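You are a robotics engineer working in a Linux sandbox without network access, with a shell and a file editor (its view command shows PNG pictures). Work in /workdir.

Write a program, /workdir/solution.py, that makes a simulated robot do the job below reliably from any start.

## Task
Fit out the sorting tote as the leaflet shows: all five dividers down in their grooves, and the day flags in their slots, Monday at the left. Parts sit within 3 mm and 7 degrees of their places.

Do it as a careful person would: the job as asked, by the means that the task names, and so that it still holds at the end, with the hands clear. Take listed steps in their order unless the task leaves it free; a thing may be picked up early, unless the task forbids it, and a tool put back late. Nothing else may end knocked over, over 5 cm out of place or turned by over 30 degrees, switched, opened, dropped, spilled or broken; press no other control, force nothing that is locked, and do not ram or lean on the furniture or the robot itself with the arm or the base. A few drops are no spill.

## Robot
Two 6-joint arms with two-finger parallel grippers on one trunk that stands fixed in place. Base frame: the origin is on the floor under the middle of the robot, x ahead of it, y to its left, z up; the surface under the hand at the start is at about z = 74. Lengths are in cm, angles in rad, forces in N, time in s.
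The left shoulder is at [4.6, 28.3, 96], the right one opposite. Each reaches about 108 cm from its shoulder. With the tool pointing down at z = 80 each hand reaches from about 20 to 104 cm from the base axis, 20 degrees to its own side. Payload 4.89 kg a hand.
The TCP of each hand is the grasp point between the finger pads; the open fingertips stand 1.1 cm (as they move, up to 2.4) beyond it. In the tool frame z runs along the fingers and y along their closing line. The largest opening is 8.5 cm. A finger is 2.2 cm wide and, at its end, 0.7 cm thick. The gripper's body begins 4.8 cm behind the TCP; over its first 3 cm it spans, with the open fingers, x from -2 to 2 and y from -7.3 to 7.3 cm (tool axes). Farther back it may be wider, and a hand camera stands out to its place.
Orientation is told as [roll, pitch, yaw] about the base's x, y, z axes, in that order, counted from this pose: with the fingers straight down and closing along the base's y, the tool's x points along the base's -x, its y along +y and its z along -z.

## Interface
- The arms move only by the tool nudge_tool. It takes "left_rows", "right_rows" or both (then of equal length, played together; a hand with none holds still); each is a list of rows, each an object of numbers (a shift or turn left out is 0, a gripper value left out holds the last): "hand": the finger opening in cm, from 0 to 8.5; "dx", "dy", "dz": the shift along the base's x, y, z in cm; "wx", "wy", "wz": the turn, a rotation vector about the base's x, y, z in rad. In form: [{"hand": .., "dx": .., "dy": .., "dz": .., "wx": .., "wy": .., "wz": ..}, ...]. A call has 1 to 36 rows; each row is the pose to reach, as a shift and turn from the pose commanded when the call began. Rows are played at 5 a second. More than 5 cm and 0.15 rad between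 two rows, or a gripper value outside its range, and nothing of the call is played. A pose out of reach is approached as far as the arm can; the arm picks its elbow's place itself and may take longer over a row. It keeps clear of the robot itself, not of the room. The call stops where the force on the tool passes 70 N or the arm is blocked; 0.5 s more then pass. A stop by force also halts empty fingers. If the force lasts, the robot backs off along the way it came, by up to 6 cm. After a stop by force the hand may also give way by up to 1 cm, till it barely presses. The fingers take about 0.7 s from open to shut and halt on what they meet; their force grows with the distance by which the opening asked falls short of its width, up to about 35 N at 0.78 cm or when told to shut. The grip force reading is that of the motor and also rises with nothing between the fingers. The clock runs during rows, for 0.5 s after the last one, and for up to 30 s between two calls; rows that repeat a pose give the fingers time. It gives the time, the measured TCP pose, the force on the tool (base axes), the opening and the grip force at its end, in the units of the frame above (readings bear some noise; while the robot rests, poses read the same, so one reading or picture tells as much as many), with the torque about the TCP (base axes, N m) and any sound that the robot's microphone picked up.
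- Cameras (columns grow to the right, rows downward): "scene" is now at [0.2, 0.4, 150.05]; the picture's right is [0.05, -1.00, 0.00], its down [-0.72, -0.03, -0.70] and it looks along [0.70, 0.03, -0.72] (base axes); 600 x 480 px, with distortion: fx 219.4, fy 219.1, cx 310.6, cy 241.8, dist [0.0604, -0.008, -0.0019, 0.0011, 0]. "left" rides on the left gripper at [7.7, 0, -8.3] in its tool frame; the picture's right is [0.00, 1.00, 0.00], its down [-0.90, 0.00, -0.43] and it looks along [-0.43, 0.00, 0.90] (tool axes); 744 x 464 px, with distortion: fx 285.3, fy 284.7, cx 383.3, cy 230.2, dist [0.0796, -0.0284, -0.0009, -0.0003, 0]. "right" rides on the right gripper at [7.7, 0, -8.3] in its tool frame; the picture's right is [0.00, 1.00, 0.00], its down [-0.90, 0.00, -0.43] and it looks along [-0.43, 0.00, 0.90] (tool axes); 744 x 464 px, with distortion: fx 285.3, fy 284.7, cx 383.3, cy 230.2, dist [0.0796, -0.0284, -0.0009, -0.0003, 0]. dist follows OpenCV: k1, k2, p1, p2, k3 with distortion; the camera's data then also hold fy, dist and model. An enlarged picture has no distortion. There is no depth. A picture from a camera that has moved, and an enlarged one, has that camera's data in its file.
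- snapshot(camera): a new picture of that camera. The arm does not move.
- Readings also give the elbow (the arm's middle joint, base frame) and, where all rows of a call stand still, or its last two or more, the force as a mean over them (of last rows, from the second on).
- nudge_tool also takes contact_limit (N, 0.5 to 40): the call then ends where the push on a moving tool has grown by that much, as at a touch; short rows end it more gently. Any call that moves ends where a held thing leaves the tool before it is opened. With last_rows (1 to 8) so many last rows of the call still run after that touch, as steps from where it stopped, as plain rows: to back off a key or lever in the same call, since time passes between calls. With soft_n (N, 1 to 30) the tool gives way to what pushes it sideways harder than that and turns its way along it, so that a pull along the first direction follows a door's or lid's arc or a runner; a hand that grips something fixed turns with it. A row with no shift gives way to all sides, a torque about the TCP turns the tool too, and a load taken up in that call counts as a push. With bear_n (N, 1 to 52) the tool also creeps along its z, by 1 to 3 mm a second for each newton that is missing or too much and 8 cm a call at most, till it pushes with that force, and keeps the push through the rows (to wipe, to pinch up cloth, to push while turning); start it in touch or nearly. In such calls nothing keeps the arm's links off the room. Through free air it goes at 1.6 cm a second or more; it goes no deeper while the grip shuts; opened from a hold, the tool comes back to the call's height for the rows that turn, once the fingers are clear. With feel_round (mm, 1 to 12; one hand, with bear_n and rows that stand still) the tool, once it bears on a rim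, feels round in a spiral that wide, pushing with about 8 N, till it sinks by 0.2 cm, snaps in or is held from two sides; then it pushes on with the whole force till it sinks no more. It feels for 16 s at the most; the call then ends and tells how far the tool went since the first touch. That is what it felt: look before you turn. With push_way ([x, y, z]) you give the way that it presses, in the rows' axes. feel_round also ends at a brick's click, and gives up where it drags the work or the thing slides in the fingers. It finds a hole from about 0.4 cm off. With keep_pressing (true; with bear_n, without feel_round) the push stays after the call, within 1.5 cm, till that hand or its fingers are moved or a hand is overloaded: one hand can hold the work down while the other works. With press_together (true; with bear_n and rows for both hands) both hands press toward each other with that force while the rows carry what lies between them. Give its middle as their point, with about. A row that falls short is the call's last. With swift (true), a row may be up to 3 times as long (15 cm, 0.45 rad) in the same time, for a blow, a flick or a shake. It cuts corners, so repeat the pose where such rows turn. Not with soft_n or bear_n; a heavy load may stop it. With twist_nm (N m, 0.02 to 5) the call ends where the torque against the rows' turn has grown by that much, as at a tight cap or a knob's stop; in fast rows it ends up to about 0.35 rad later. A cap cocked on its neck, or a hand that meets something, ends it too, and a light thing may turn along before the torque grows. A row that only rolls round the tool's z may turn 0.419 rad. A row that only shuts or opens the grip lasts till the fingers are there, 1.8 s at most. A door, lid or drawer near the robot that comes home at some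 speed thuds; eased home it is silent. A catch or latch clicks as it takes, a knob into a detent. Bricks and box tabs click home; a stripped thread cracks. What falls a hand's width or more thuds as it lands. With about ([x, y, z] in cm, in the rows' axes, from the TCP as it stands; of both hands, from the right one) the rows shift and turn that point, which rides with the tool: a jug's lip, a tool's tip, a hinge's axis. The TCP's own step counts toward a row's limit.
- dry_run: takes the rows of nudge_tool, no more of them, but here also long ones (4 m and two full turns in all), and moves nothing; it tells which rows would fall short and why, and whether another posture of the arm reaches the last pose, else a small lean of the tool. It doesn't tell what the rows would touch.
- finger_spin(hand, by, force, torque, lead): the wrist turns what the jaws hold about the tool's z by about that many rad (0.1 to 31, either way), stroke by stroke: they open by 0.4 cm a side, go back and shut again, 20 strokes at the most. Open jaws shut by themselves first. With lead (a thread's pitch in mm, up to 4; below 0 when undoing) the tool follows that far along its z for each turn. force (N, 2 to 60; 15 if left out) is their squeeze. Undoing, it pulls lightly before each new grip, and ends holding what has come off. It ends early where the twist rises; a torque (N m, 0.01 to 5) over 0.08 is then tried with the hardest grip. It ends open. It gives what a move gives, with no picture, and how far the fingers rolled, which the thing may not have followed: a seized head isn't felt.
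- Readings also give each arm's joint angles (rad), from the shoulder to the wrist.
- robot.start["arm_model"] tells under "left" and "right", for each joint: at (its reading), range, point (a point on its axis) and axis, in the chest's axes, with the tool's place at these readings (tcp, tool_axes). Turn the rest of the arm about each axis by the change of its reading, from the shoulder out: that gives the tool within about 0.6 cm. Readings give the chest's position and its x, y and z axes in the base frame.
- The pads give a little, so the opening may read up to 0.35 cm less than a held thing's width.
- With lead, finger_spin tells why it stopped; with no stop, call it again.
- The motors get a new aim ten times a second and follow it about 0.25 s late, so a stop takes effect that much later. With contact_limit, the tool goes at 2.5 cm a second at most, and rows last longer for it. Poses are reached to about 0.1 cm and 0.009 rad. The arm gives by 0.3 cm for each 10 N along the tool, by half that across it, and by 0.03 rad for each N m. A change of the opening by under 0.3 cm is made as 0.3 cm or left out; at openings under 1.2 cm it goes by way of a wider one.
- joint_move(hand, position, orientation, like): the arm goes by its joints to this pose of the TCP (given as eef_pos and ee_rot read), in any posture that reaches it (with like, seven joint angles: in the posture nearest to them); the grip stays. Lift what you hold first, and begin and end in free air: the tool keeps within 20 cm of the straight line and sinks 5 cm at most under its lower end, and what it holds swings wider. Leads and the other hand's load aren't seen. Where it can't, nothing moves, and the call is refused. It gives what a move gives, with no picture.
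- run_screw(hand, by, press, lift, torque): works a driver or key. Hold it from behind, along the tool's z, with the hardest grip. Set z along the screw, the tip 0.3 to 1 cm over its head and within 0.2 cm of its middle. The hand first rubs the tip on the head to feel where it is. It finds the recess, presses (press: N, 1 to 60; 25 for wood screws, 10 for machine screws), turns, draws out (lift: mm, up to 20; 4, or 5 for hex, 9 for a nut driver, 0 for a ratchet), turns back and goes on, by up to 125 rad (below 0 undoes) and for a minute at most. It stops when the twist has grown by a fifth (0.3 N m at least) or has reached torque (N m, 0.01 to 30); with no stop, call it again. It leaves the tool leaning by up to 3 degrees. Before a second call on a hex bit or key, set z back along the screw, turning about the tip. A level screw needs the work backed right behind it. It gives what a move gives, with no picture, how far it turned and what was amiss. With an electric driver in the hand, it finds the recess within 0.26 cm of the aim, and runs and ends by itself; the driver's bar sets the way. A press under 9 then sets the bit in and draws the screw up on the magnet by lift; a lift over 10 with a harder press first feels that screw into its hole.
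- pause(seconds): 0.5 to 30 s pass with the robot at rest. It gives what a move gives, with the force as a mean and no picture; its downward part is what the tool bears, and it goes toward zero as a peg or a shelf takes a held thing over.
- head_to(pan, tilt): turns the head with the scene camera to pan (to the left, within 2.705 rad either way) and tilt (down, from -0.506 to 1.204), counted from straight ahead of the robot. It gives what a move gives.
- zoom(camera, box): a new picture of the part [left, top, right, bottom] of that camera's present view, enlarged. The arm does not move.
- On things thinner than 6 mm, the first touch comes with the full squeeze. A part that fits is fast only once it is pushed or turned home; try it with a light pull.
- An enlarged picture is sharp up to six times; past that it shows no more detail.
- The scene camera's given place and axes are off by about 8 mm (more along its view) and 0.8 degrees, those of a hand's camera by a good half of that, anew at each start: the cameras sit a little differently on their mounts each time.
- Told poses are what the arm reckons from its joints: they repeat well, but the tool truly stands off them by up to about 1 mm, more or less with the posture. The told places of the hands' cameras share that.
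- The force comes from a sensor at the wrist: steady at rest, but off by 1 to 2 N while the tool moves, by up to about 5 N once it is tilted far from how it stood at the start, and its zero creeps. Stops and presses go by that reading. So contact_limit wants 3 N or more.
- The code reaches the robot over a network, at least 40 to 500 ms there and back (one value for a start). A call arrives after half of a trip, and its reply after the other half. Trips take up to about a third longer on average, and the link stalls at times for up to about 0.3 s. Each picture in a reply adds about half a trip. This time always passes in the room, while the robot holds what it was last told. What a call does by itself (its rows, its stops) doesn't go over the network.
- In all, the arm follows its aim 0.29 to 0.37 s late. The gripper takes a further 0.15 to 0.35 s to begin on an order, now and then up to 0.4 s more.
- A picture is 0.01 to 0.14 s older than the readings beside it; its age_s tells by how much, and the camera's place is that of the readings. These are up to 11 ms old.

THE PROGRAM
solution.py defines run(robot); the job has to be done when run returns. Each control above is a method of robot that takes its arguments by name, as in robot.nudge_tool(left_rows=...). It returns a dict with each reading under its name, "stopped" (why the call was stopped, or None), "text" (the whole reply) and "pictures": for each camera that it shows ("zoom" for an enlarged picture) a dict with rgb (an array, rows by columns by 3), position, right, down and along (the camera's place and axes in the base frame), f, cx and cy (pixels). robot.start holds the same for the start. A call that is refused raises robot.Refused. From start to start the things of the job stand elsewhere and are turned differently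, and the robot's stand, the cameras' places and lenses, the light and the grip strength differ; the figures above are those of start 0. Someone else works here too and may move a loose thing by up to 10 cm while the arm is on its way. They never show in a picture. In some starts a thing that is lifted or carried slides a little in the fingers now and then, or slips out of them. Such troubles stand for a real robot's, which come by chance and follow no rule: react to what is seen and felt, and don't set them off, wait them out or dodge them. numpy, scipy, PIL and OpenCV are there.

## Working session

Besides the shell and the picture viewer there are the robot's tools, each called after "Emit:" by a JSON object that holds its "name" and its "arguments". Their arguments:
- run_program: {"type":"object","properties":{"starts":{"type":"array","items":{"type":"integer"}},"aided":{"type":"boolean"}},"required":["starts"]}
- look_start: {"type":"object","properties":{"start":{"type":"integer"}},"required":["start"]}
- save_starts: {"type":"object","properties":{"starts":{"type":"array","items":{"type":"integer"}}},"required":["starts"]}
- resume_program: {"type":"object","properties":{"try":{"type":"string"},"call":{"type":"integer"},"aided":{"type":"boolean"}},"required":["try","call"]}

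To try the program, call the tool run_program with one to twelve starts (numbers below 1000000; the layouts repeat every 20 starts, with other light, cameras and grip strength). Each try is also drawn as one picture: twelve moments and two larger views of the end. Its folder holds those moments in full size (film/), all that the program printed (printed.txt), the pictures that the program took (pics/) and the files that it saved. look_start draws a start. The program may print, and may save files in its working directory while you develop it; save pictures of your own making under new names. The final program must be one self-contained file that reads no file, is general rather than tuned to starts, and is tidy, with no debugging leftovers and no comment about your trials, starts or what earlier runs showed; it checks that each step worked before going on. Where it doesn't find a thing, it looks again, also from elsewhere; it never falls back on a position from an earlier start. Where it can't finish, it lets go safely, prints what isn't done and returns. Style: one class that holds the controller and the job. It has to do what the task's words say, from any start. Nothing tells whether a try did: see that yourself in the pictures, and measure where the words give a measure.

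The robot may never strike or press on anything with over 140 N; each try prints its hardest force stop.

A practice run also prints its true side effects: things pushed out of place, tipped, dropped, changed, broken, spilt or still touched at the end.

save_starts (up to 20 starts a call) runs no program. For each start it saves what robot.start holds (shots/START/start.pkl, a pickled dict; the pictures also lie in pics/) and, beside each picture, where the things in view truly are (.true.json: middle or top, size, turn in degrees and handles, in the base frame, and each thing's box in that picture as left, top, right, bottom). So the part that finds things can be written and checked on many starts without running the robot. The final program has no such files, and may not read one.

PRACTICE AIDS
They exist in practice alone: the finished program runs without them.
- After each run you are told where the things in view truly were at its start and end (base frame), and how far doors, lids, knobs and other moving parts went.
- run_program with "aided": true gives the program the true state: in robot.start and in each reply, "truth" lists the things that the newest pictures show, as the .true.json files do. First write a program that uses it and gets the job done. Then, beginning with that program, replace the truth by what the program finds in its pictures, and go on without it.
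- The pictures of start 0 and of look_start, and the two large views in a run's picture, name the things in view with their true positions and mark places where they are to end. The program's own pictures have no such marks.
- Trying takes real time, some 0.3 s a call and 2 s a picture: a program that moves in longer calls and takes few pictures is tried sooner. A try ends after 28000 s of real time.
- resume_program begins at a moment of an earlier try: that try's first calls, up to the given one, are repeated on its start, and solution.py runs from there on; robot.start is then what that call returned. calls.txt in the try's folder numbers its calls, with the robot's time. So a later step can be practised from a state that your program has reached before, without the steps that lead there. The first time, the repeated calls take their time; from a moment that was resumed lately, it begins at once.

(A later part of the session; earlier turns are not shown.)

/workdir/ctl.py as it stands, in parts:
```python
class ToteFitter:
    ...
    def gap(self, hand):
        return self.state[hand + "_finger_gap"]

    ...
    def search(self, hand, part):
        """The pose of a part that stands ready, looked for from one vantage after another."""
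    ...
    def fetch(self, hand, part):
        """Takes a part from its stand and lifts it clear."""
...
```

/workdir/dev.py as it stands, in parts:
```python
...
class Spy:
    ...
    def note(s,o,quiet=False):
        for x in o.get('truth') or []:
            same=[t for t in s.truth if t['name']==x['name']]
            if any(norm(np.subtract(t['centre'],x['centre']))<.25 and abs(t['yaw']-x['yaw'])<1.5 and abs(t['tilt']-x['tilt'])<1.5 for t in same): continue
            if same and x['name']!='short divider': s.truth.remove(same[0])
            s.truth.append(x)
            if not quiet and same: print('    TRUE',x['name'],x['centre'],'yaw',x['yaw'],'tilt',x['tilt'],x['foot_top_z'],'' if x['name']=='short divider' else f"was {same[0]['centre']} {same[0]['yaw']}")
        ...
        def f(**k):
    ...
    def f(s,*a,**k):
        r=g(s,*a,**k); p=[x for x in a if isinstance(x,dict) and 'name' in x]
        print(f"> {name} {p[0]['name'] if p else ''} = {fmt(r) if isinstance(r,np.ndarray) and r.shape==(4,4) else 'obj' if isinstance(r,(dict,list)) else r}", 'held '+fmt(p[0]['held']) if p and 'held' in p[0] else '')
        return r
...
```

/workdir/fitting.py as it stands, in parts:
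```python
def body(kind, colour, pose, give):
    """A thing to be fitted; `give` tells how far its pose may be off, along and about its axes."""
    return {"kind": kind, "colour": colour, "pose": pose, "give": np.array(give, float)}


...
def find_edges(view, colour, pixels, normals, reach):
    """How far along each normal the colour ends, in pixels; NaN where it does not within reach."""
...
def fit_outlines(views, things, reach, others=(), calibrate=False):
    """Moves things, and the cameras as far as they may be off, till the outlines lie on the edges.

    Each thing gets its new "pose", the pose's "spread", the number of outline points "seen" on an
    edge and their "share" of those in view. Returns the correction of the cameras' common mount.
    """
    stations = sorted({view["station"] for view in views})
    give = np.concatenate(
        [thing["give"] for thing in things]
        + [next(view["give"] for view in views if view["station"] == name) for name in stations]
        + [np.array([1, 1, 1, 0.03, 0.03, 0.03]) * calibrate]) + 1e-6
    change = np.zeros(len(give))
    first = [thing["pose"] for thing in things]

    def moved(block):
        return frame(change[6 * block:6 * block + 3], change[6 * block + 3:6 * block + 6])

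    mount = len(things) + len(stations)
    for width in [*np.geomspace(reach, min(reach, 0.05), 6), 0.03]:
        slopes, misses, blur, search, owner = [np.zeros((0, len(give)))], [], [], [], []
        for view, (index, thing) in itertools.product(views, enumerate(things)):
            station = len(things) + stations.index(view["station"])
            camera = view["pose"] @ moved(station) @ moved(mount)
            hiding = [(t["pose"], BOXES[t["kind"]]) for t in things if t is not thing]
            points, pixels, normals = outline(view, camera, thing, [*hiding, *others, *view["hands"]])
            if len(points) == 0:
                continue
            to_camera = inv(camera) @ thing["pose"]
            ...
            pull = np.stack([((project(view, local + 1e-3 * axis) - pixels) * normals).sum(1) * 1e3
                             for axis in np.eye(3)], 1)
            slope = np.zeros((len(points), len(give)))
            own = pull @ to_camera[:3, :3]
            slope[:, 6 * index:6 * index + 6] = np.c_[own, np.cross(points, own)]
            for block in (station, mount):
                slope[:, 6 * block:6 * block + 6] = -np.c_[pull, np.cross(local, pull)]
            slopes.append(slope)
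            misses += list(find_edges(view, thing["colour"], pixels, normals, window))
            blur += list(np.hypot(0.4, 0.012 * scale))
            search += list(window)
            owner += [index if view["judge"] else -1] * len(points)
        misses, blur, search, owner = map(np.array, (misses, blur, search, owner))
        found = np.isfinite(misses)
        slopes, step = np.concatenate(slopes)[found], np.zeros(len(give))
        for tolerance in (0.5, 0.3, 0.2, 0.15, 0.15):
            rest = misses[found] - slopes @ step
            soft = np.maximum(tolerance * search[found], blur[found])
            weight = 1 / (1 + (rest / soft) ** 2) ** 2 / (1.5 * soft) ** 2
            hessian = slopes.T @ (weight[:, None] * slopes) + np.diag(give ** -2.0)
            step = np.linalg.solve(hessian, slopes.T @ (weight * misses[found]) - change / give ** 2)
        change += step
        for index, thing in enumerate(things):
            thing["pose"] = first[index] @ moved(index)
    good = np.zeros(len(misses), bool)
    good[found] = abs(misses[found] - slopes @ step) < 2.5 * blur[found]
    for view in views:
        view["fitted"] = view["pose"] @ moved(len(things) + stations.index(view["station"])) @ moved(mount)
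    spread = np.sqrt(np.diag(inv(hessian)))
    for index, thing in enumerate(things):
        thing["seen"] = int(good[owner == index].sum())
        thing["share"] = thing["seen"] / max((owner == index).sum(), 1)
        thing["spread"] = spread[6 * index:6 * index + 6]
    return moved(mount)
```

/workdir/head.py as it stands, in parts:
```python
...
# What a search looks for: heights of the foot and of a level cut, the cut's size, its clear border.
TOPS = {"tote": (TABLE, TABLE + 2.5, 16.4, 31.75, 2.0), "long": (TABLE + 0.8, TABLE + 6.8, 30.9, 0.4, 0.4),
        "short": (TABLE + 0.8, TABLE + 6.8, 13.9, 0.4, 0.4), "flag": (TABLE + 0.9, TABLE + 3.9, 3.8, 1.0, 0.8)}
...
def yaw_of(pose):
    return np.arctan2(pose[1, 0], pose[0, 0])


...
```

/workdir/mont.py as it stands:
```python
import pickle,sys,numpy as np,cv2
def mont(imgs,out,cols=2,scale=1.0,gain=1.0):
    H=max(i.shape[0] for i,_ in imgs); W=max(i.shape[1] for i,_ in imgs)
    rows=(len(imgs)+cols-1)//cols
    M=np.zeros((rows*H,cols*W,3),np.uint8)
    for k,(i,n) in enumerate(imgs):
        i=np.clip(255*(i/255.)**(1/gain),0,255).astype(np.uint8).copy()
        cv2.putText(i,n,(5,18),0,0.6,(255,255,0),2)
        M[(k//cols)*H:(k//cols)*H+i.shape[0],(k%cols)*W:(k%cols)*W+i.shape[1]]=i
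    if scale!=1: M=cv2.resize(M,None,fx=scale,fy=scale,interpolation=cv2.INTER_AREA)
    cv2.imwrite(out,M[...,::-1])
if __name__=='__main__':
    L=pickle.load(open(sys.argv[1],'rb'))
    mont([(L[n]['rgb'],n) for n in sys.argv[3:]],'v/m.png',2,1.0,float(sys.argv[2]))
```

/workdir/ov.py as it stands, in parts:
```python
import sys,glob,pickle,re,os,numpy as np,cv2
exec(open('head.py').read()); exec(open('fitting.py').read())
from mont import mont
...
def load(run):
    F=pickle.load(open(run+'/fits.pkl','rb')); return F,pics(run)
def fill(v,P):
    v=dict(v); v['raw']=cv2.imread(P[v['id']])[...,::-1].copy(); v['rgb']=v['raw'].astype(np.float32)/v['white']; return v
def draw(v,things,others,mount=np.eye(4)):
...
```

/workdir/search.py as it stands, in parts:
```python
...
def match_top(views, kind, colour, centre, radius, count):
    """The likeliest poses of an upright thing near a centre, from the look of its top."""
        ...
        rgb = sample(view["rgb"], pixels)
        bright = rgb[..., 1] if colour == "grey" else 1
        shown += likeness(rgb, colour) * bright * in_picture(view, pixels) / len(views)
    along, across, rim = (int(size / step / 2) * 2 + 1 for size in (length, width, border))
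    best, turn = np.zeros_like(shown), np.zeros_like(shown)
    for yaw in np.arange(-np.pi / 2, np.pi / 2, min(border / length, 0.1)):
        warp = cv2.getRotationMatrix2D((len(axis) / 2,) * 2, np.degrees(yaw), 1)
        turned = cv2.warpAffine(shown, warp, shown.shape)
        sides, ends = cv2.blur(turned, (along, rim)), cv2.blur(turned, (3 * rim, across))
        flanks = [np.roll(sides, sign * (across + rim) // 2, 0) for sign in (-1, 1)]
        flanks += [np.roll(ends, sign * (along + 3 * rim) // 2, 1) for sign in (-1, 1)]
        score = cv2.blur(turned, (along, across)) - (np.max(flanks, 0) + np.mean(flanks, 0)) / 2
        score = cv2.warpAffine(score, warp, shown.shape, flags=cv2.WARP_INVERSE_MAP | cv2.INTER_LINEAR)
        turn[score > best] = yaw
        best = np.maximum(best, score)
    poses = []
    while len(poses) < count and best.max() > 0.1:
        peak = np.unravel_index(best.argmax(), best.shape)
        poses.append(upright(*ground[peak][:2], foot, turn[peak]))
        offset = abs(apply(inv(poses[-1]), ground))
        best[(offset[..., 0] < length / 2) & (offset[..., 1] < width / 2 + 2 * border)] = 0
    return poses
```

```bash
cd /workdir; sed -i "s/for x in o.get('truth') or \[\]:/for x in [x for x in o.get('truth') or [] if 'shirt' not in x['name']]:/" dev.py; grep -v "shirt" runs/006_start1/printed.txt | grep -v "^  #\|   rel" | cut -c1-175 | head -70
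```

```text
 fit0 [0] tote blue [66.10 5.06 74.00 | 0.000 -0.000 -0.091] d[-1.64 -0.86 -0.00 | 0.000 -0.000 -0.020] seen 187 share 0.97 sp [1.064 1.446 0.03  0.    0.    0.019]
> find_tote  = True 
 fit1 [1, 2, 3, 4, 5] tote blue [64.94 5.04 74.00 | -0.000 -0.000 -0.094] d[-0.73 -0.58 -0.00 | -0.000 -0.000 0.176] seen 780 share 0.98 sp [0.022 0.022 0.029 0.    0.    0.00
  mount [-0.64 0.02 -0.12 | -0.007 -0.003 -0.009]
> find_tote  = True 
> calibrate  = True 
 fit2 [6, 7, 8, 9, 10] tote blue [64.90 5.00 74.00 | -0.000 0.000 -0.095] d[-1.30 -0.10 0.00 | -0.000 0.000 -0.024] seen 779 share 0.98 sp [0.022 0.022 0.029 0.    0.    0.002
  mount [-0.35 -0.19 0.08 | 0.009 0.003 0.004]
> find_tote  = True 
> calibrate  = True 
 fit3 [11] tote blue [64.90 5.00 74.00 | -0.000 0.000 -0.095] d[0.00 -0.00 -0.00 | 0.000 0.000 0.000] seen 192 share 0.99 sp [0.02  0.02  0.03  0.    0.    0.001]
  mount [-0.28 0.20 -0.76 | -0.013 0.005 -0.002]
> calibrate_scene  = None 
 fit4 [12, 13] long grey [82.11 31.97 74.79 | 0.004 -0.002 0.014] d[-1.18 0.05 -0.01 | 0.004 -0.002 0.006] seen 405 share 0.56 sp [0.101 0.037 0.046 0.002 0.003 0.001]
> search long divider = [82.11 31.97 74.79 | 0.004 -0.002 0.014] 
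 fit5 [14] long grey [81.51 32.00 74.79 | 0.005 -0.002 0.008] d[-0.60 0.03 0.01 | 0.001 -0.000 -0.007] seen 226 share 0.58 sp [0.057 0.036 0.05  0.001 0.003 0.001]
 fit6 [15] long grey [81.70 32.03 74.80 | 0.008 -0.001 0.008] d[0.19 0.03 0.01 | 0.002 0.000 0.000] seen 224 share 0.89 sp [0.075 0.034 0.047 0.001 0.003 0.001]
    TRUE short divider [77.8, 32.0, 86.8] yaw 0.0 tilt 1 [83.8, 89.8] 
> fetch long divider = True held [0.22 0.00 -5.84 | 0.000 0.001 0.000]
    TRUE short divider [52.1, 32.0, 86.8] yaw 0.0 tilt 1 [83.8, 89.8] 
    TRUE short divider [56.2, 9.1, 86.7] yaw -95.0 tilt 0 [83.7, 89.8] 
    TRUE short divider [64.5, 9.0, 86.8] yaw -95.0 tilt 0 [83.8, 89.8] 
> carry long divider = True held [0.22 0.00 -5.84 | 0.000 0.001 0.000]
    TRUE short divider [64.5, 9.0, 83.4] yaw -96.0 tilt 0 [80.4, 86.5] 
 fit7 [16, 17, 18] tote blue [64.94 5.01 73.99 | -0.000 0.000 -0.095] d[0.05 0.01 -0.01 | -0.000 0.000 0.000] seen 170 share 1.00 sp [0.032 0.058 0.021 0.    0.    0.001]
 fit7 [16, 17, 18] long grey [64.14 4.97 80.47 | 0.001 0.007 -1.670] d[0.13 -0.01 0.05 | 0.001 0.002 -0.000] seen 289 share 0.93 sp [0.055 0.03  0.027 0.001 0.002 0.001]
> measure long divider = obj held [0.22 0.00 -5.84 | 0.000 0.001 0.000]
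    TRUE short divider [64.6, 9.1, 82.8] yaw -96.0 tilt 1 [79.6, 85.9] 
    TRUE short divider [64.6, 9.1, 81.8] yaw -96.0 tilt 1 [78.7, 85.0] 
    TRUE short divider [64.6, 9.4, 81.8] yaw -96.0 tilt 1 [78.6, 85.0] 
    TRUE short divider [64.6, 9.5, 81.5] yaw -96.0 tilt 0 [78.5, 84.5] 
    TRUE short divider [64.6, 9.5, 80.3] yaw -96.0 tilt 0 [77.3, 83.3] 
> enter long divider = True held [0.35 -0.01 -5.79 | 0.001 0.003 -0.000]
    TRUE short divider [64.7, 9.4, 77.4] yaw -96.0 tilt 0 [74.4, 80.4] 
> insert long divider = True held [0.35 -0.01 -5.79 | 0.001 0.003 -0.000]
 fit8 [19, 20] tote blue [64.88 4.73 73.98 | -0.000 0.000 -0.095] d[-0.04 -0.28 -0.01 | -0.000 0.000 -0.001] seen 98 share 1.00 sp [0.035 0.043 0.021 0.    0.    0.001]
 fit8 [19, 20] long grey [64.26 5.04 74.36 | -0.002 0.000 -1.671] d[0.03 0.12 -0.03 | -0.002 0.000 -0.006] seen 119 share 0.61 sp [0.042 0.048 0.028 0.006 0.002 0.001]
> measure long divider = obj held [0.35 -0.01 -5.79 | 0.001 0.003 -0.000]
> seated long divider = False held [0.35 -0.01 -5.79 | 0.001 0.003 -0.000]
> install long divider = True held [0.35 -0.01 -5.79 | 0.001 0.003 -0.000]
 fit9 [21, 22] short grey [77.78 35.90 74.79 | -0.001 0.001 0.009] d[0.10 -0.04 -0.01 | -0.001 0.001 -0.003] seen 454 share 0.82 sp [0.043 0.034 0.04  0.002 0.003 0.001]
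> search short divider 1 = [77.78 35.90 74.79 | -0.001 0.001 0.009] 
 fit10 [23] short grey [77.79 35.92 74.79 | -0.001 -0.001 0.007] d[0.01 0.03 0.01 | -0.001 -0.002 -0.002] seen 284 share 0.97 sp [0.037 0.037 0.048 0.001 0.003 0.001]
 fit11 [24] short grey [77.76 35.95 74.79 | 0.000 -0.001 0.013] d[-0.02 0.03 -0.01 | 0.002 0.000 0.006] seen 179 share 1.00 sp [0.039 0.035 0.049 0.001 0.003 0.001]
    TRUE short divider [77.7, 35.9, 86.8] yaw 0.0 tilt 0 [83.8, 89.8] 
> fetch short divider 1 = True held [2.09 0.00 -5.81 | 0.000 -0.003 0.000]
    TRUE short divider [63.1, 35.9, 86.8] yaw 0.0 tilt 0 [83.8, 89.8] 
    TRUE short divider [63.1, -4.4, 86.8] yaw -5.0 tilt 0 [83.8, 89.8] 
> carry short divider 1 = True held [2.09 0.00 -5.81 | 0.000 -0.003 0.000]
    TRUE short divider [63.2, -4.4, 84.2] yaw -5.0 tilt 0 [81.2, 87.2] 
 fit12 [25, 26, 27] tote blue [64.93 4.99 73.98 | -0.000 0.000 -0.094] d[0.02 0.26 0.00 | 0.000 0.000 0.001] seen 89 share 1.00 sp [0.036 0.032 0.023 0.    0.    0.001]
 fit12 [25, 26, 27] short grey [63.17 -4.45 81.21 | 0.000 0.006 -0.093] d[-0.03 -0.01 0.05 | 0.000 0.004 -0.001] seen 194 share 0.94 sp [0.035 0.03  0.083 0.001 0.008 0.001]
> measure short divider 1 = obj held [2.09 0.00 -5.81 | 0.000 -0.003 0.000]
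    TRUE short divider [63.3, -4.1, 82.9] yaw -5.0 tilt 4 [79.4, 86.4] 
    TRUE short divider [63.2, -4.1, 82.0] yaw -5.0 tilt 4 [78.5, 85.4] 
    TRUE short divider [63.0, -4.1, 81.5] yaw -5.0 tilt 0 [78.4, 84.5] 
    TRUE short divider [63.1, -4.1, 80.3] yaw -5.0 tilt 0 [77.3, 83.4] 
> enter short divider 1 = True held [2.05 -0.01 -5.76 | 0.000 0.001 -0.001]
    TRUE short divider [63.0, -4.1, 77.4] yaw -5.0 tilt 0 [74.4, 80.4] 
> insert short divider 1 = True held [2.05 -0.01 -5.76 | 0.000 0.001 -0.001]
 fit13 [28, 29] tote blue [64.76 4.98 73.99 | -0.000 0.000 -0.101] d[-0.16 -0.02 0.01 | 0.000 -0.000 -0.006] seen 77 share 1.00 sp [0.036 0.033 0.023 0.    0.    0.001]
 fit13 [28, 29] short grey [63.16 -4.23 74.19 | -0.007 -0.011 -0.098] d[-0.09 -0.06 -0.19 | -0.007 -0.011 -0.003] seen 139 share 1.00 sp [0.08  0.035 0.098 0.003 0.012 0.001]
> measure short divider 1 = obj held [2.05 -0.01 -5.76 | 0.000 0.001 -0.001]
> seated short divider 1 = True held [2.05 -0.01 -5.76 | 0.000 0.001 -0.001]
> install short divider 1 = True held [2.05 -0.01 -5.76 | 0.000 0.001 -0.001]
 fit14 [30, 31] short grey [77.73 39.89 74.79 | -0.002 0.001 0.008] d[0.30 -0.02 -0.01 | -0.002 0.001 -0.004] seen 530 share 0.95 sp [0.042 0.035 0.038 0.001 0.003 0.001]
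> search short divider 2 = [77.73 39.89 74.79 | -0.002 0.001 0.008] 
 fit15 [32] short grey [77.75 39.90 74.79 | -0.004 -0.001 0.008] d[0.01 0.01 0.01 | -0.002 -0.002 -0.000] seen 285 share 0.97 sp [0.037 0.037 0.049 0.001 0.003 0.001]
 fit16 [33] short grey [77.75 39.93 74.80 | -0.003 -0.001 0.009] d[0.00 0.03 0.00 | 0.001 0.000 0.001] seen 181 share 1.00 sp [0.039 0.035 0.049 0.001 0.003 0.001]
    TRUE short divider [77.7, 40.0, 86.8] yaw 1.0 tilt 0 [83.7, 89.8] 
```

```bash
cd /workdir; sed -i "s/exec(open('fitting.py').read())/exec(open('fitting.py').read()); exec(open('search.py').read())/" ov.py; cat > t_s2.py <<'E'
from ov import *
np.set_printoptions(precision=2,suppress=True,linewidth=200)
run=sys.argv[1]; F,P=load(run); f=F[int(sys.argv[2])]; kind,col=sys.argv[3:5]
V=[fill(v,P) for v in f['views']]; c=V[-1]['pose'][:2,3]+(7.7,0); ims=[]
for p in match_top(V,kind,col,c,32,6):
    t=body(kind,col,p,(2,1,.05,.003,.003,.3)); fit_outlines(V,[t],1.0,f['others'])
    print(p[:2,3],round(yaw_of(p),2),t['pose'][:2,3],round(yaw_of(t['pose']),3),t['seen'],round(t['share'],2),t['spread'])
    if t['share']>.4 and len(ims)<4: ims+=[(draw(v,[t],f['others']),f"{t['share']:.2f}") for v in V]
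mont(ims,'v/m.jpg',2,1,1.2)
E
python3 t_s2.py runs/006_start1 4 long grey; grep -A1 "^ fit.*long" runs/006_start0/printed.txt | grep "^ fit" | cut -c1-170
```

```text
[84. 32.] 0.01 [82.92 31.98] 0.014 404 0.58 [0.1  0.04 0.05 0.   0.   0.  ]
[83.2  39.87] 0.01 [81.8  39.89] 0.006 403 0.55 [0.09 0.04 0.05 0.   0.   0.  ]
[85.06 36.  ] 0.02 [86.24 35.96] 0.009 383 0.63 [0.05 0.04 0.05 0.   0.   0.  ]
[84.26 28.  ] 0.01 [83.09 27.9 ] 0.009 272 0.44 [0.17 0.04 0.05 0.   0.   0.  ]
[83.33 12.14] -0.72 [84.09 12.08] -0.663 48 0.1 [0.23 0.05 0.05 0.   0.   0.  ]
[97.86 44.14] 0.02 [94.03 44.06] 0.01 226 0.71 [0.23 0.05 0.05 0.   0.   0.  ]
 fit8 [18, 19] long grey [73.99 37.22 74.76 | 0.001 -0.002 -0.197] d[-0.22 0.03 -0.04 | 0.001 -0.002 0.002] seen 857 share 0.80 sp [0.032 0.032 0.028 0.001 0.001 0.001]
 fit9 [20] long grey [74.03 37.25 74.75 | -0.004 -0.002 -0.195] d[0.03 0.04 -0.01 | -0.005 -0.000 0.001] seen 268 share 0.86 sp [0.046 0.037 0.05  0.002 0.003 0.001]
 fit10 [21] long grey [74.01 37.23 74.77 | 0.001 -0.002 -0.196] d[-0.02 -0.02 0.02 | 0.005 0.000 -0.001] seen 176 share 0.94 sp [0.082 0.034 0.049 0.001 0.003 0.001]
 fit11 [22, 23, 24] long grey [69.93 -1.84 80.46 | 0.002 0.002 -1.597] d[0.03 -0.01 0.04 | -0.000 0.001 -0.002] seen 236 share 0.98 sp [0.033 0.03  0.024 0.001 0.001 0.00
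 fit12 [25, 26] long grey [69.89 -1.71 74.47 | -0.003 -0.004 -1.597] d[-0.11 -0.01 0.08 | -0.003 -0.004 -0.006] seen 305 share 0.87 sp [0.042 0.033 0.024 0.001 0.001 0.00
```

View /workdir/v/m.jpg

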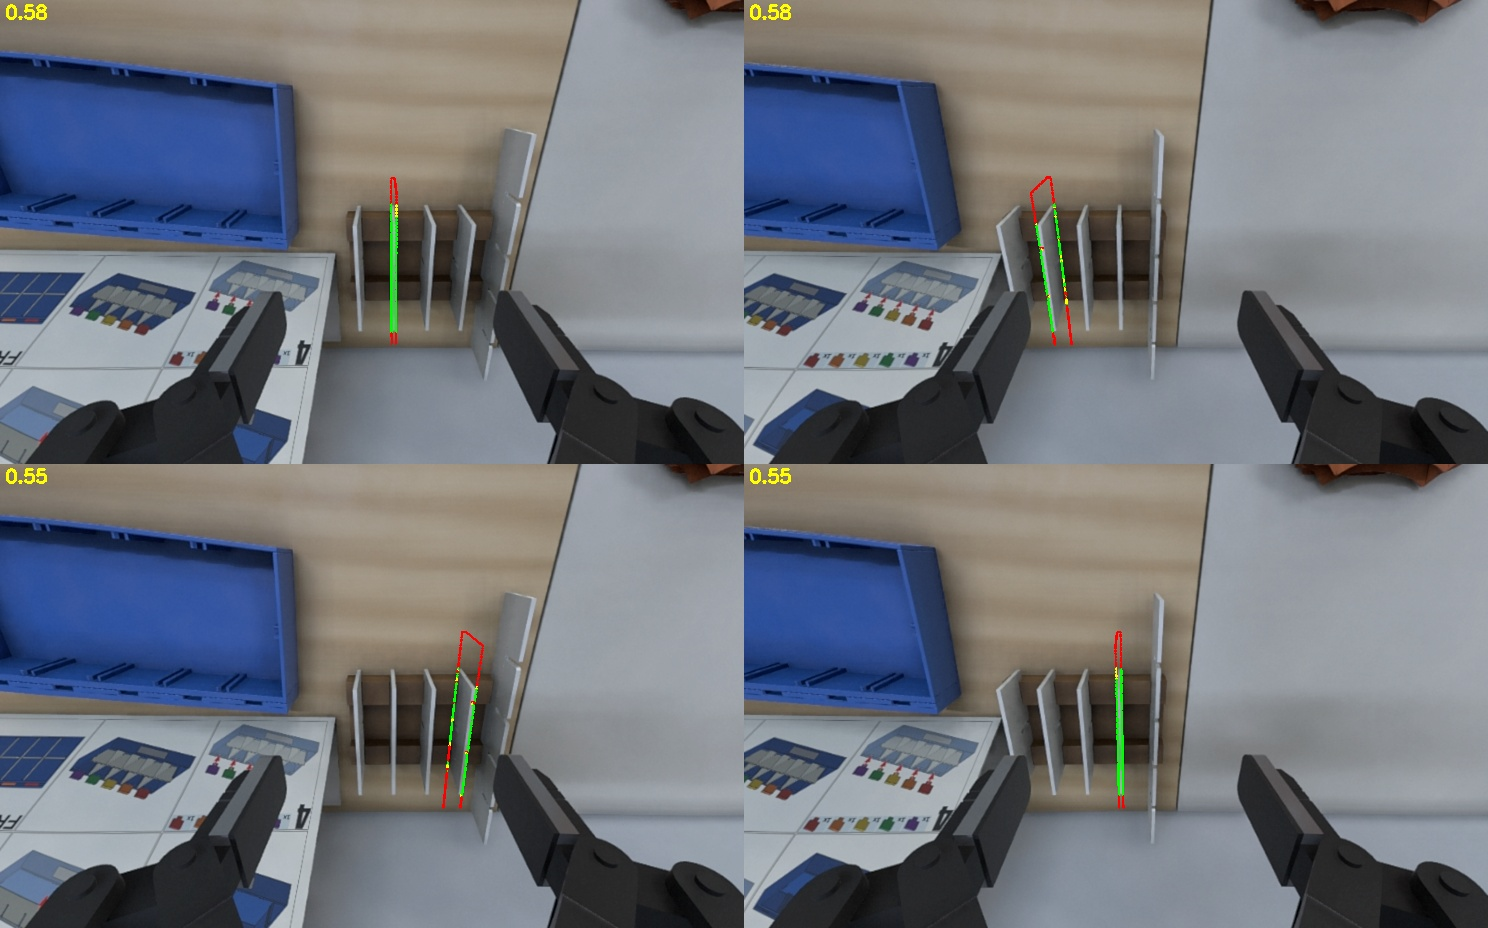

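```bash
cd /workdir; cat > lg.sh <<'E'
#!/bin/bash
# condensed log
grep -v "shirt" $1/printed.txt | grep -v "^  #.*gap[0-9.]*  *$\|TRUE\|^> measure\|^> carry\|^> fetch.*True\|^> search.*\]" | sed 's/ sp \[.*//; s/held \[.*//' | cut -c1-${2:-170}
E
chmod +x lg.sh; ./lg.sh runs/006_start0 | grep -v "rel.*want \[0\.[0-9]* 0.00 [5-7]\|rel.*want \[-0\.\(05\|06\|07\)" | sed -n 8,140p
```

```text
  mount [-0.39 0.38 0.14 | 0.007 -0.012 0.018]
 fit3 [6, 7, 8, 9, 10] tote blue [78.27 -9.58 74.00 | -0.000 -0.000 -1.588] d[-1.42 1.27 0.00 | -0.000 -0.000 -0.017] seen 274 share 0.58
  mount [0.72 0.00 0.31 | 0.012 0.002 -0.005]
 fit4 [6, 7, 8, 9, 10] tote blue [68.39 5.82 74.00 | -0.000 0.000 1.255] d[-2.26 -1.72 -0.00 | -0.000 0.000 0.126] seen 16 share 0.04
  mount [-0.62 0.56 0.08 | -0.011 -0.025 0.012]
> find_tote  = False 
 fit5 [11] tote blue [70.28 -2.94 74.00 | 0.000 0.000 -0.024] d[-1.09 -0.42 0.00 | 0.000 0.000 0.046] seen 187 share 0.97
> find_tote  = True 
 fit6 [12, 13, 14, 15, 16] tote blue [70.73 -1.79 74.00 | -0.000 0.000 -0.019] d[-0.25 0.41 0.00 | -0.000 0.000 -0.048] seen 749 share 0.99
  mount [0.67 0.01 0.26 | 0.012 0.003 -0.002]
> find_tote  = True 
> calibrate  = True 
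 fit7 [17] tote blue [70.73 -1.79 74.00 | -0.000 0.000 -0.019] d[-0.00 -0.00 0.00 | 0.000 0.000 0.000] seen 193 share 1.00
  mount [-0.75 0.32 0.81 | 0.006 -0.002 -0.008]
> calibrate_scene  = None 
 fit8 [18, 19] long grey [73.99 37.22 74.76 | 0.001 -0.002 -0.197] d[-0.22 0.03 -0.04 | 0.001 -0.002 0.002] seen 857 share 0.80
 fit9 [20] long grey [74.03 37.25 74.75 | -0.004 -0.002 -0.195] d[0.03 0.04 -0.01 | -0.005 -0.000 0.001] seen 268 share 0.86
 fit10 [21] long grey [74.01 37.23 74.77 | 0.001 -0.002 -0.196] d[-0.02 -0.02 0.02 | 0.005 0.000 -0.001] seen 176 share 0.94
 fit11 [22, 23, 24] tote blue [70.70 -1.84 73.99 | 0.000 -0.000 -0.020] d[-0.03 -0.05 -0.01 | 0.000 -0.000 -0.001] seen 157 share 1.00
 fit11 [22, 23, 24] long grey [69.93 -1.84 80.46 | 0.002 0.002 -1.597] d[0.03 -0.01 0.04 | -0.000 0.001 -0.002] seen 236 share 0.98
   rel [0.28 0.00 4.61 | 0.003 -0.033 -0.000] want [0.19 0.00 4.60 | 0.000 -0.029 0.000]
   rel [-0.25 -0.06 4.13 | -0.000 -0.005 -0.001] want [-0.30 0.00 4.15 | 0.000 0.000 0.000]
   rel [-0.17 -0.03 3.00 | -0.000 -0.005 -0.001] want [-0.25 0.00 3.00 | 0.000 0.000 0.000]
> enter long divider = True 
  #62 t138.4 l n17 d(0.00,0.00,-3.60)  cl12 -> [69.92, -1.68, 80.15] [0.002, 0.004, -1.59] F[0.2, 0.0, 1.7] T[0.13, 0.01, -0.01] gap0.4 STOP stopped in row 17 (left hand)
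   rel [-0.18 0.02 0.01 | 0.002 -0.001 -0.001] want [-0.25 0.00 -0.60 | 0.000 0.000 0.000]
> insert long divider = True 
 fit12 [25, 26] tote blue [70.74 -1.68 73.98 | 0.000 0.000 -0.022] d[0.03 0.17 -0.01 | 0.000 0.000 -0.002] seen 94 share 1.00
 fit12 [25, 26] long grey [69.89 -1.71 74.47 | -0.003 -0.004 -1.597] d[-0.11 -0.01 0.08 | -0.003 -0.004 -0.006] seen 305 share 0.87
> seated long divider = True 
> install long divider = True 
 fit13 [27, 28] short grey [71.69 25.45 74.78 | -0.000 0.000 -0.197] d[-0.25 0.01 -0.02 | -0.000 0.000 -0.007] seen 431 share 0.74
 fit14 [29] short grey [71.70 25.45 74.75 | -0.001 0.001 -0.196] d[0.01 0.00 -0.03 | -0.000 0.001 0.001] seen 150 share 0.54
 fit15 [30] short grey [71.71 25.42 74.75 | 0.000 0.001 -0.197] d[0.01 -0.03 0.00 | 0.001 0.001 -0.001] seen 129 share 0.83
 fit16 [31, 32, 33] tote blue [70.75 -1.56 73.97 | 0.000 0.000 -0.022] d[0.02 0.12 -0.01 | -0.000 0.000 0.001] seen 92 share 0.99
 fit16 [31, 32, 33] short grey [69.70 -10.97 81.25 | -0.001 0.004 -0.026] d[-0.00 0.00 0.07 | 0.001 0.002 -0.001] seen 155 share 0.76
   rel [0.21 0.01 4.59 | 0.003 -0.063 0.003] want [0.19 0.00 4.60 | 0.000 -0.065 0.000]
   rel [-0.23 0.00 4.17 | 0.001 -0.005 0.002] want [-0.30 0.00 4.15 | 0.000 0.000 0.000]
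   rel [-0.26 -0.01 3.02 | 0.001 -0.003 0.002] want [-0.25 0.00 3.00 | 0.000 0.000 0.000]
> enter short divider 1 = True 
  #90 t186.4 l n16 d(-0.00,0.00,-3.60)  cl12 -> [67.39, -10.82, 80.14] [-0.002, 0.004, -0.021] F[-0.4, 0.7, 2.2] T[-0.02, -0.1, 0.0] gap0.4 STOP stopped in row 16 (left h
   rel [-0.26 -0.05 0.04 | -0.001 0.004 -0.000] want [-0.25 0.00 -0.60 | 0.000 0.000 0.000]
> insert short divider 1 = True 
 fit17 [34, 35] tote blue [70.62 -1.59 73.97 | 0.000 0.000 -0.028] d[-0.14 -0.04 0.00 | -0.000 0.000 -0.007] seen 66 share 1.00
 fit17 [34, 35] short grey [69.67 -10.93 74.33 | -0.007 -0.007 -0.025] d[-0.08 -0.11 -0.04 | -0.007 -0.007 -0.004] seen 117 share 0.87
> seated short divider 1 = True 
> install short divider 1 = True 
 fit18 [36, 37] short grey [70.97 21.47 74.70 | -0.001 -0.000 -0.196] d[0.24 -0.09 -0.10 | -0.001 -0.000 -0.007] seen 487 share 0.82
 fit19 [38] short grey [71.02 21.41 74.65 | -0.013 -0.000 -0.196] d[0.06 -0.05 -0.05 | -0.012 -0.000 0.000] seen 273 share 0.93
 fit20 [39] short grey [71.01 21.46 74.68 | -0.004 -0.001 -0.192] d[-0.02 0.05 0.02 | 0.009 -0.001 0.004] seen 149 share 0.96
 fit21 [40, 41, 42] tote blue [70.57 -1.58 73.98 | 0.000 0.000 -0.028] d[-0.05 0.01 0.01 | -0.000 0.000 -0.000] seen 106 share 1.00
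 fit21 [40, 41, 42] short grey [69.64 -4.67 81.34 | 0.003 0.006 -0.034] d[-0.10 0.00 0.14 | 0.001 0.005 -0.002] seen 154 share 0.74
   rel [0.18 0.00 4.61 | -0.001 -0.066 0.002] want [0.19 0.00 4.60 | 0.000 -0.065 0.000]
   rel [-0.27 -0.04 4.14 | -0.003 -0.001 0.000] want [-0.30 0.00 4.15 | 0.000 0.000 0.000]
   rel [-0.27 -0.02 3.03 | -0.003 -0.001 0.000] want [-0.25 0.00 3.00 | 0.000 0.000 0.000]
> enter short divider 2 = True 
  #117 t232.6 l n16 d(-0.00,0.00,-3.60)  cl12 -> [67.46, -4.62, 80.04] [-0.004, -0.003, -0.026] F[0.6, -0.1, 1.5] T[0.03, 0.07, 0.0] gap0.4 STOP stopped in row 16 (left h
   rel [-0.24 -0.04 0.04 | -0.003 0.001 0.000] want [-0.25 0.00 -0.60 | 0.000 0.000 0.000]
> insert short divider 2 = True 
 fit22 [43, 44] tote blue [70.36 -1.63 73.98 | 0.000 -0.000 -0.031] d[-0.21 -0.05 -0.01 | 0.000 -0.000 -0.003] seen 101 share 0.99
 fit22 [43, 44] short grey [69.58 -4.73 74.18 | 0.001 -0.010 -0.028] d[-0.10 -0.08 -0.20 | 0.001 -0.010 -0.000] seen 105 share 0.85
> seated short divider 2 = True 
> install short divider 2 = True 
 fit23 [45, 46] short grey [72.47 29.35 74.77 | -0.001 0.002 -0.196] d[-0.16 0.02 -0.03 | -0.001 0.002 -0.006] seen 529 share 0.92
 fit24 [47] short grey [72.43 29.32 74.76 | -0.011 0.002 -0.202] d[-0.02 -0.04 -0.02 | -0.009 0.000 -0.006] seen 227 share 0.77
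 fit25 [48] short grey [72.49 29.35 74.78 | -0.003 0.002 -0.195] d[0.05 0.04 0.03 | 0.008 0.000 0.007] seen 135 share 0.87
 fit26 [49, 50, 51] tote blue [70.33 -1.60 73.98 | -0.000 0.000 -0.032] d[-0.03 0.03 0.00 | -0.000 0.000 -0.000] seen 97 share 1.00
 fit26 [49, 50, 51] short grey [69.60 1.50 81.27 | -0.003 0.002 -0.032] d[0.00 0.00 0.03 | 0.002 -0.001 -0.002] seen 159 share 0.78
   rel [0.19 0.05 4.64 | 0.005 -0.063 -0.000] want [0.19 0.00 4.60 | 0.000 -0.065 0.000]
   rel [-0.28 0.02 4.18 | -0.000 -0.003 -0.000] want [-0.30 0.00 4.15 | 0.000 0.000 0.000]
   rel [-0.28 0.02 3.05 | -0.000 -0.002 0.002] want [-0.25 0.00 3.00 | 0.000 0.000 0.000]
> enter short divider 3 = True 
  #145 t278.9 l n16 d(-0.00,-0.00,-3.60)  cl12 -> [67.3, 1.62, 80.19] [-0.002, 0.002, -0.028] F[0.0, 0.0, 1.2] T[0.0, 0.0, 0.03] gap0.4 STOP stopped in row 16 (left hand)
   rel [-0.23 0.03 0.04 | -0.000 0.002 0.002] want [-0.25 0.00 -0.60 | 0.000 0.000 0.000]
> insert short divider 3 = True 
 fit27 [52, 53] tote blue [70.14 -1.63 73.99 | 0.000 0.000 -0.025] d[-0.19 -0.04 0.01 | 0.000 -0.000 0.007] seen 107 share 0.99
 fit27 [52, 53] short grey [69.50 1.48 74.27 | -0.002 -0.007 -0.031] d[-0.13 -0.05 -0.11 | -0.002 -0.007 0.001] seen 108 share 0.84
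> seated short divider 3 = True 
> install short divider 3 = True 
 fit28 [54, 55] short grey [73.23 33.32 74.78 | 0.000 0.001 -0.197] d[0.15 0.05 -0.02 | 0.000 0.001 -0.007] seen 538 share 0.90
 fit29 [56] short grey [73.23 33.26 74.76 | -0.002 0.001 -0.198] d[0.02 -0.06 -0.02 | -0.002 0.000 -0.002] seen 160 share 0.57
 fit30 [57] short grey [73.25 33.29 74.77 | 0.000 0.002 -0.196] d[0.01 0.03 0.01 | 0.002 0.000 0.002] seen 153 share 0.98
 fit31 [58, 59, 60] tote blue [70.13 -1.57 73.98 | 0.000 0.000 -0.026] d[-0.01 0.07 -0.01 | 0.000 0.000 -0.001] seen 90 share 0.97
 fit31 [58, 59, 60] short grey [69.59 7.67 81.24 | 0.005 0.002 -0.025] d[-0.01 -0.01 0.06 | 0.001 0.000 -0.002] seen 158 share 0.77
   rel [0.24 -0.00 4.62 | 0.001 -0.068 0.003] want [0.19 0.00 4.60 | 0.000 -0.065 0.000]
   rel [-0.29 0.05 4.16 | 0.005 -0.001 0.005] want [-0.30 0.00 4.15 | 0.000 0.000 0.000]
   rel [-0.27 0.02 3.00 | 0.005 -0.001 0.003] want [-0.25 0.00 3.00 | 0.000 0.000 0.000]
> enter short divider 4 = True 
  #173 t324.1 l n16 d(-0.00,0.00,-3.60)  cl12 -> [67.26, 7.79, 80.16] [0.004, -0.004, -0.019] F[0.3, 0.1, 1.5] T[-0.01, 0.07, 0.03] gap0.4 STOP stopped in row 16 (left ha
   rel [-0.20 0.02 0.05 | 0.005 -0.000 0.005] want [-0.25 0.00 -0.60 | 0.000 0.000 0.000]
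> insert short divider 4 = True 
 fit32 [61, 62] tote blue [69.97 -1.56 73.98 | 0.000 0.000 -0.018] d[-0.16 0.00 -0.00 | 0.000 0.000 0.007] seen 67 share 0.99
 fit32 [61, 62] short grey [69.46 7.66 74.52 | -0.013 -0.011 -0.021] d[-0.11 -0.08 0.14 | -0.013 -0.011 0.005] seen 184 share 0.87
> seated short divider 4 = True 
> install short divider 4 = True 
 fit33 [63, 64] flag red [70.29 -29.21 74.87 | -0.004 -0.001 1.513] d[0.08 0.08 -0.03 | -0.004 -0.001 -0.058] seen 244 share 0.77
 fit34 [65] flag red [70.31 -29.16 74.85 | -0.004 -0.001 1.517] d[0.05 -0.01 -0.02 | 0.001 -0.000 0.004] seen 130 share 0.89
 fit35 [66] flag red [70.29 -29.10 74.83 | -0.003 -0.001 1.499] d[0.06 0.03 -0.01 | 0.000 0.000 -0.018] seen 97 share 0.79
   rel [-0.00 -0.01 2.98 | 0.002 0.001 0.003] want [0.00 0.00 3.00 | 0.000 0.000 0.000]
 fit36 [67, 68, 69] tote blue [69.86 -1.43 73.97 | 0.000 0.000 -0.018] d[-0.12 0.13 -0.01 | -0.000 -0.000 0.000] seen 108 share 1.00
 fit36 [67, 68, 69] flag red [77.38 10.66 80.63 | 0.000 0.024 1.554] d[-0.02 0.03 0.07 | -0.002 0.023 -0.001] seen 130 share 0.68
   rel [-0.03 -0.03 0.06 | -0.002 0.005 0.001] want [-0.00 0.00 -0.60 | 0.000 0.000 0.000]
> insert red flag = True 
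 fit37 [70, 71] tote blue [69.87 -1.46 73.98 | 0.000 -0.000 -0.019] d[0.01 -0.04 0.01 | 0.000 -0.000 -0.000] seen 112 share 1.00
 fit37 [70, 71] flag red [77.30 10.75 77.58 | 0.001 -0.004 1.555] d[-0.07 -0.03 0.01 | 0.001 -0.004 0.002] seen 92 share 0.63
> seated red flag = True 
> install red flag = True 
 fit38 [72, 73] flag orange [62.14 -31.80 74.89 | -0.004 -0.000 1.516] d[0.06 -0.14 -0.01 | -0.004 -0.000 -0.055] seen 199 share 0.68
 fit39 [74] flag orange [62.13 -31.80 74.88 | -0.005 -0.001 1.515] d[0.00 0.02 -0.02 | -0.001 -0.000 -0.001] seen 137 share 0.94
 fit40 [75] flag orange [62.14 -32.03 74.87 | -0.004 -0.001 1.502] d[-0.23 -0.03 -0.00 | 0.000 0.000 -0.012] seen 74 share 0.58
   rel [-0.01 -0.01 3.03 | -0.004 -0.001 -0.002] want [0.00 0.00 3.00 | 0.000 0.000 0.000]
 fit41 [76, 77, 78] tote blue [69.87 -1.55 73.96 | 0.000 -0.000 -0.019] d[0.00 -0.09 -0.02 | -0.000 -0.000 -0.000] seen 72 share 1.00
 fit41 [76, 77, 78] flag orange [77.19 4.80 80.60 | -0.007 0.003 1.551] d[0.22 0.01 -0.00 | -0.003 0.004 0.001] seen 90 share 0.46
  #220 t408.0 r n17 d(0.02,-0.32,-3.61)  cl12 -> [77.23, 4.61, 82.2] [-0.004, -0.002, 1.55] F[0.1, -0.2, 1.2] T[0.04, 0.03, 0.01] gap0.8 STOP stopped in row 17 (right han
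   rel [0.07 -0.05 0.02 | -0.007 0.003 -0.001] want [-0.00 0.00 -0.60 | 0.000 0.000 0.000]
> insert orange flag = True 
 fit42 [79, 80] tote blue [69.88 -1.50 73.98 | 0.000 -0.000 -0.020] d[0.01 0.06 0.01 | -0.000 -0.000 -0.001] seen 119 share 0.98
 fit42 [79, 80] flag orange [77.21 4.59 77.57 | -0.002 -0.010 1.554] d[0.09 -0.03 0.01 | -0.002 -0.010 0.002] seen 83 share 0.57
> seated orange flag = True 
> install orange flag = True 
 fit43 [81, 82] flag yellow [69.95 -35.38 74.86 | -0.004 -0.000 1.520] d[-0.02 0.06 -0.04 | -0.004 -0.000 -0.051] seen 295 share 0.93
 fit44 [83] flag yellow [69.92 -35.36 74.87 | -0.004 -0.001 1.519] d[0.02 0.03 0.01 | -0.000 -0.001 -0.001] seen 146 share 1.00
 fit45 [84] flag yellow [69.94 -35.34 74.87 | -0.003 -0.001 1.515] d[0.02 -0.01 0.01 | 0.001 -0.000 -0.004] seen 121 share 1.00
   rel [-0.02 -0.03 2.98 | -0.004 0.002 -0.001] want [0.00 0.00 3.00 | 0.000 0.000 0.000]
 fit46 [85, 86, 87] tote blue [69.87 -1.53 73.97 | 0.000 -0.000 -0.019] d[-0.01 -0.04 -0.01 | -0.000 -0.000 0.000] seen 70 share 1.00
 fit46 [85, 86, 87] flag yellow [77.09 -1.74 80.54 | -0.006 0.022 1.549] d[-0.08 0.02 -0.02 | -0.002 0.020 -0.001] seen 125 share 0.65
  #243 t446.8 r n16 d(0.02,-0.05,-3.59)  cl12 -> [77.13, -1.68, 82.15] [-0.002, -0.017, 1.55] F[0.3, -0.2, 2.0] T[0.0, 0.05, 0.02] gap0.8 STOP stopped in row 16 (right ha
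   rel [-0.01 -0.05 0.02 | -0.004 0.007 -0.002] want [-0.00 0.00 -0.60 | 0.000 0.000 0.000]
> insert yellow flag = True 
 fit47 [88, 89] tote blue [69.88 -1.49 73.98 | -0.000 -0.000 -0.020] d[0.01 0.04 0.01 | -0.000 -0.000 -0.000] seen 115 share 1.00
 fit47 [88, 89] flag yellow [77.09 -1.66 77.57 | -0.005 -0.001 1.553] d[0.01 -0.02 -0.00 | -0.005 -0.001 0.002] seen 95 share 0.65
> seated yellow flag = True 
> install yellow flag = True 
```

```bash
cd /workdir; python3 - <<'E'
s=open('search.py').read()
old=s[s.index('        sides, ends ='):s.index('        score = cv2.warpAffine(score')]
new='''        sides = cv2.blur(turned, (rim, rim))
        sides = [np.roll(sides, sign * ((across + rim) // 2), 0) for sign in (-1, 1)]
        bar = cv2.blur(turned, (rim, across)) - np.maximum(*sides) / 2 - sum(sides) / 4
        bar = np.clip(bar, 0, 0.5 if colour == "grey" else 1)
        ends = cv2.blur(bar, (2 * rim + 1, 1))
        ends = [np.roll(ends, sign * (along // 2 + rim + 1), 1) for sign in (-1, 1)]
        score = cv2.blur(bar, (along, 1)) - sum(ends) / 3
'''
s=s.replace(old,new).replace("best.max() > 0.1","best.max() > 0.06")
open('search.py','w').write(s)
s=open('head.py').read()
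s=s.replace('16.4, 31.75, 2.0)','16.4, 31.75, 5.0)')
open('head.py','w').write(s)
s=open('fitting.py').read()
s=s.replace("slopes, misses, blur, search, owner = [np.zeros((0, len(give)))], [], [], [], []","slopes, notes = [np.zeros((0, len(give)))], [np.zeros((0, 6))]")
old=s[s.index("            misses += list("):s.index("        found = np.isfinite")]
new='''            notes.append(np.stack(np.broadcast_arrays(
                find_edges(view, thing["colour"], pixels, normals, window), np.hypot(0.4, 0.012 * scale),
                window, index, view["judge"], points[:, 0]), 1))
        misses, blur, search, owner, judge, place = np.concatenate(notes).T
'''
s=s.replace(old,new)
old=s[s.index('        thing["seen"] = int('):s.index('        thing["spread"]')]
new='''        own, length = owner == index, TOPS[thing["kind"]][2]
        thing["seen"] = int((good * own * judge).sum())
        thing["share"] = thing["seen"] / max((own * judge).sum(), 1)
        thing["span"] = np.mean(np.histogram(place[good & own] / length, 10, (-0.5, 0.5))[0] > 1)
'''
s=s.replace(old,new)
s=s.replace('''    Each thing gets its new "pose", the pose's "spread", the number of outline points "seen" on an
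    edge and their "share" of those in view. Returns the correction of the cameras' common mount.''','''    Each thing gets its new "pose", the pose's "spread", the number of outline points "seen" on an
    edge, their "share" of those in view and the "span" of its length that they cover. Returns the
    correction of the cameras' common mount.''')
open('fitting.py','w').write(s)
s=open('t_s2.py').read().replace("round(t['share'],2),","round(t['share'],2),t['span'],")
open('t_s2.py','w').write(s)
E
python3 t_s2.py runs/006_start1 4 long grey; echo; python3 t_s2.py runs/006_start0 8 long grey; echo; python3 t_s2.py runs/006_start0 13 short grey; echo;  python3 t_s2.py runs/006_start0 38 flag orange
cat > t_s3.py <<'E'
from ov import *
np.set_printoptions(precision=2,suppress=True,linewidth=200)
for run in sys.argv[1:]:
  F,P=load(run)
  for i,f in enumerate(F):
    if f['before'][0]['kind']=='tote' and f['reach']>=3:
        V=[fill(v,P) for v in f['views']]; print(run,i,len(V),[(p[:2,3],round(yaw_of(p),2)) for p in match_top(V,'tote','blue',(62,0),45,2)])
E
python3 t_s3.py runs/006_start0 runs/006_start1
```

```text
[77.46 43.87] 0.01 [77.65 43.9 ] 0.01 705 0.86 1.0 [0.03 0.04 0.04 0.   0.   0.  ]
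[57.06 10.27] 1.48 [56.77  8.84] 1.477 362 0.49 1.0 [0.3  0.04 0.05 0.   0.   0.  ]
[82.4  31.87] 0.01 [81.53 31.96] 0.014 405 0.55 0.7 [0.1  0.04 0.05 0.   0.   0.  ]
[82.53 40.  ] 0.01 [81.4  39.89] 0.006 400 0.54 0.7 [0.1  0.04 0.05 0.   0.   0.  ]
[87.06 15.2 ] 0.45 [87.36 15.09] 0.445 56 0.1 0.4 [0.05 0.12 0.05 0.   0.   0.01]
[82.66 35.87] 0.01 [80.88 35.91] 0.009 305 0.41 0.6 [0.08 0.04 0.05 0.   0.   0.  ]

[74.23 37.09] -0.2 [73.99 37.22] -0.197 857 0.8 1.0 [0.03 0.03 0.03 0.   0.   0.  ]
[78.23  4.69] 1.56 [78.01  4.78] 1.597 83 0.09 0.4 [0.06 0.05 0.05 0.   0.   0.  ]
[71.97 25.36] -0.2 [70.78 25.59] -0.197 317 0.33 0.5 [0.05 0.03 0.05 0.   0.   0.  ]
[69.43 34.02] -0.2 [69.22 34.05] -0.196 459 0.46 0.5 [0.04 0.03 0.05 0.   0.   0.  ]
[72.37 21.22] -0.19 [71.23 21.41] -0.197 320 0.34 0.7 [0.06 0.03 0.05 0.   0.   0.  ]
[71.7  29.49] -0.2 [70.55 29.71] -0.196 353 0.37 0.6 [0.06 0.03 0.05 0.   0.   0.  ]

[72.48 29.33] -0.19 [72.47 29.37] -0.197 506 0.88 1.0 [0.03 0.03 0.04 0.   0.   0.  ]
[71.01 21.46] -0.19 [70.95 21.47] -0.198 478 0.8 1.0 [0.03 0.03 0.03 0.   0.   0.  ]
[71.68 25.46] -0.19 [71.69 25.45] -0.197 430 0.74 1.0 [0.03 0.03 0.04 0.   0.   0.  ]
[69.94  7.2 ] 1.54 [70.03  7.01] 1.548 344 0.67 1.0 [0.06 0.04 0.05 0.   0.   0.  ]
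[73.14 33.33] -0.19 [73.26 33.3 ] -0.196 534 0.9 1.0 [0.03 0.03 0.04 0.   0.   0.  ]
[78.34  8.8 ] -1.57 [78.17  9.63] -1.553 9 0.02 0.3 [0.19 0.06 0.05 0.   0.   0.01]

[ 62.09 -31.88] -1.57 [ 62.14 -31.8 ] -1.625 200 0.68 1.0 [0.03 0.03 0.05 0.   0.   0.  ]
[ 62.36 -34.02] -1.27 [ 62.04 -32.88] -1.637 143 0.49 0.7 [0.05 0.03 0.05 0.   0.   0.01]
[ 62.09 -29.75] -1.37 [ 62.23 -30.73] -1.607 133 0.46 0.9 [0.04 0.03 0.05 0.   0.   0.01]
runs/006_start0 0 1 [(array([71.4, -2.6]), np.float64(0.03)), (array([ 63.4, -10.6]), np.float64(0.63))]
runs/006_start0 1 5 [(array([69.4,  6.2]), np.float64(-0.77)), (array([67.4, -8.6]), np.float64(0.63))]
runs/006_start0 2 5 [(array([70.6,  5.4]), np.float64(-0.87)), (array([67.8, -9.8]), np.float64(0.63))]
runs/006_start0 3 5 [(array([70.6,  5.4]), np.float64(-0.87)), (array([67.8, -9.8]), np.float64(0.63))]
runs/006_start0 4 5 [(array([70.6,  5.4]), np.float64(-0.87)), (array([67.8, -9.8]), np.float64(0.63))]
runs/006_start0 5 1 [(array([71.4, -3. ]), np.float64(0.03)), (array([ 63.4, -10.6]), np.float64(0.63))]
runs/006_start0 6 5 [(array([69.4,  5.8]), np.float64(-0.77)), (array([67.8, -9.4]), np.float64(0.63))]
runs/006_start0 7 1 [(array([71.4, -3. ]), np.float64(0.03)), (array([ 63.4, -10.6]), np.float64(0.63))]
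runs/006_start1 0 1 [(array([67.8,  5.8]), np.float64(-0.07)), (array([75.4, -3. ]), np.float64(1.33))]
runs/006_start1 1 5 [(array([65.8,  5.4]), np.float64(-0.07)), (array([57. , -1.4]), np.float64(0.43))]
runs/006_start1 2 5 [(array([62.2, -2.2]), np.float64(0.63)), (array([64.6, 12.6]), np.float64(-0.87))]
runs/006_start1 3 1 [(array([67.8,  5.4]), np.float64(-0.07)), (array([59. , -2.2]), np.float64(0.53))]
```

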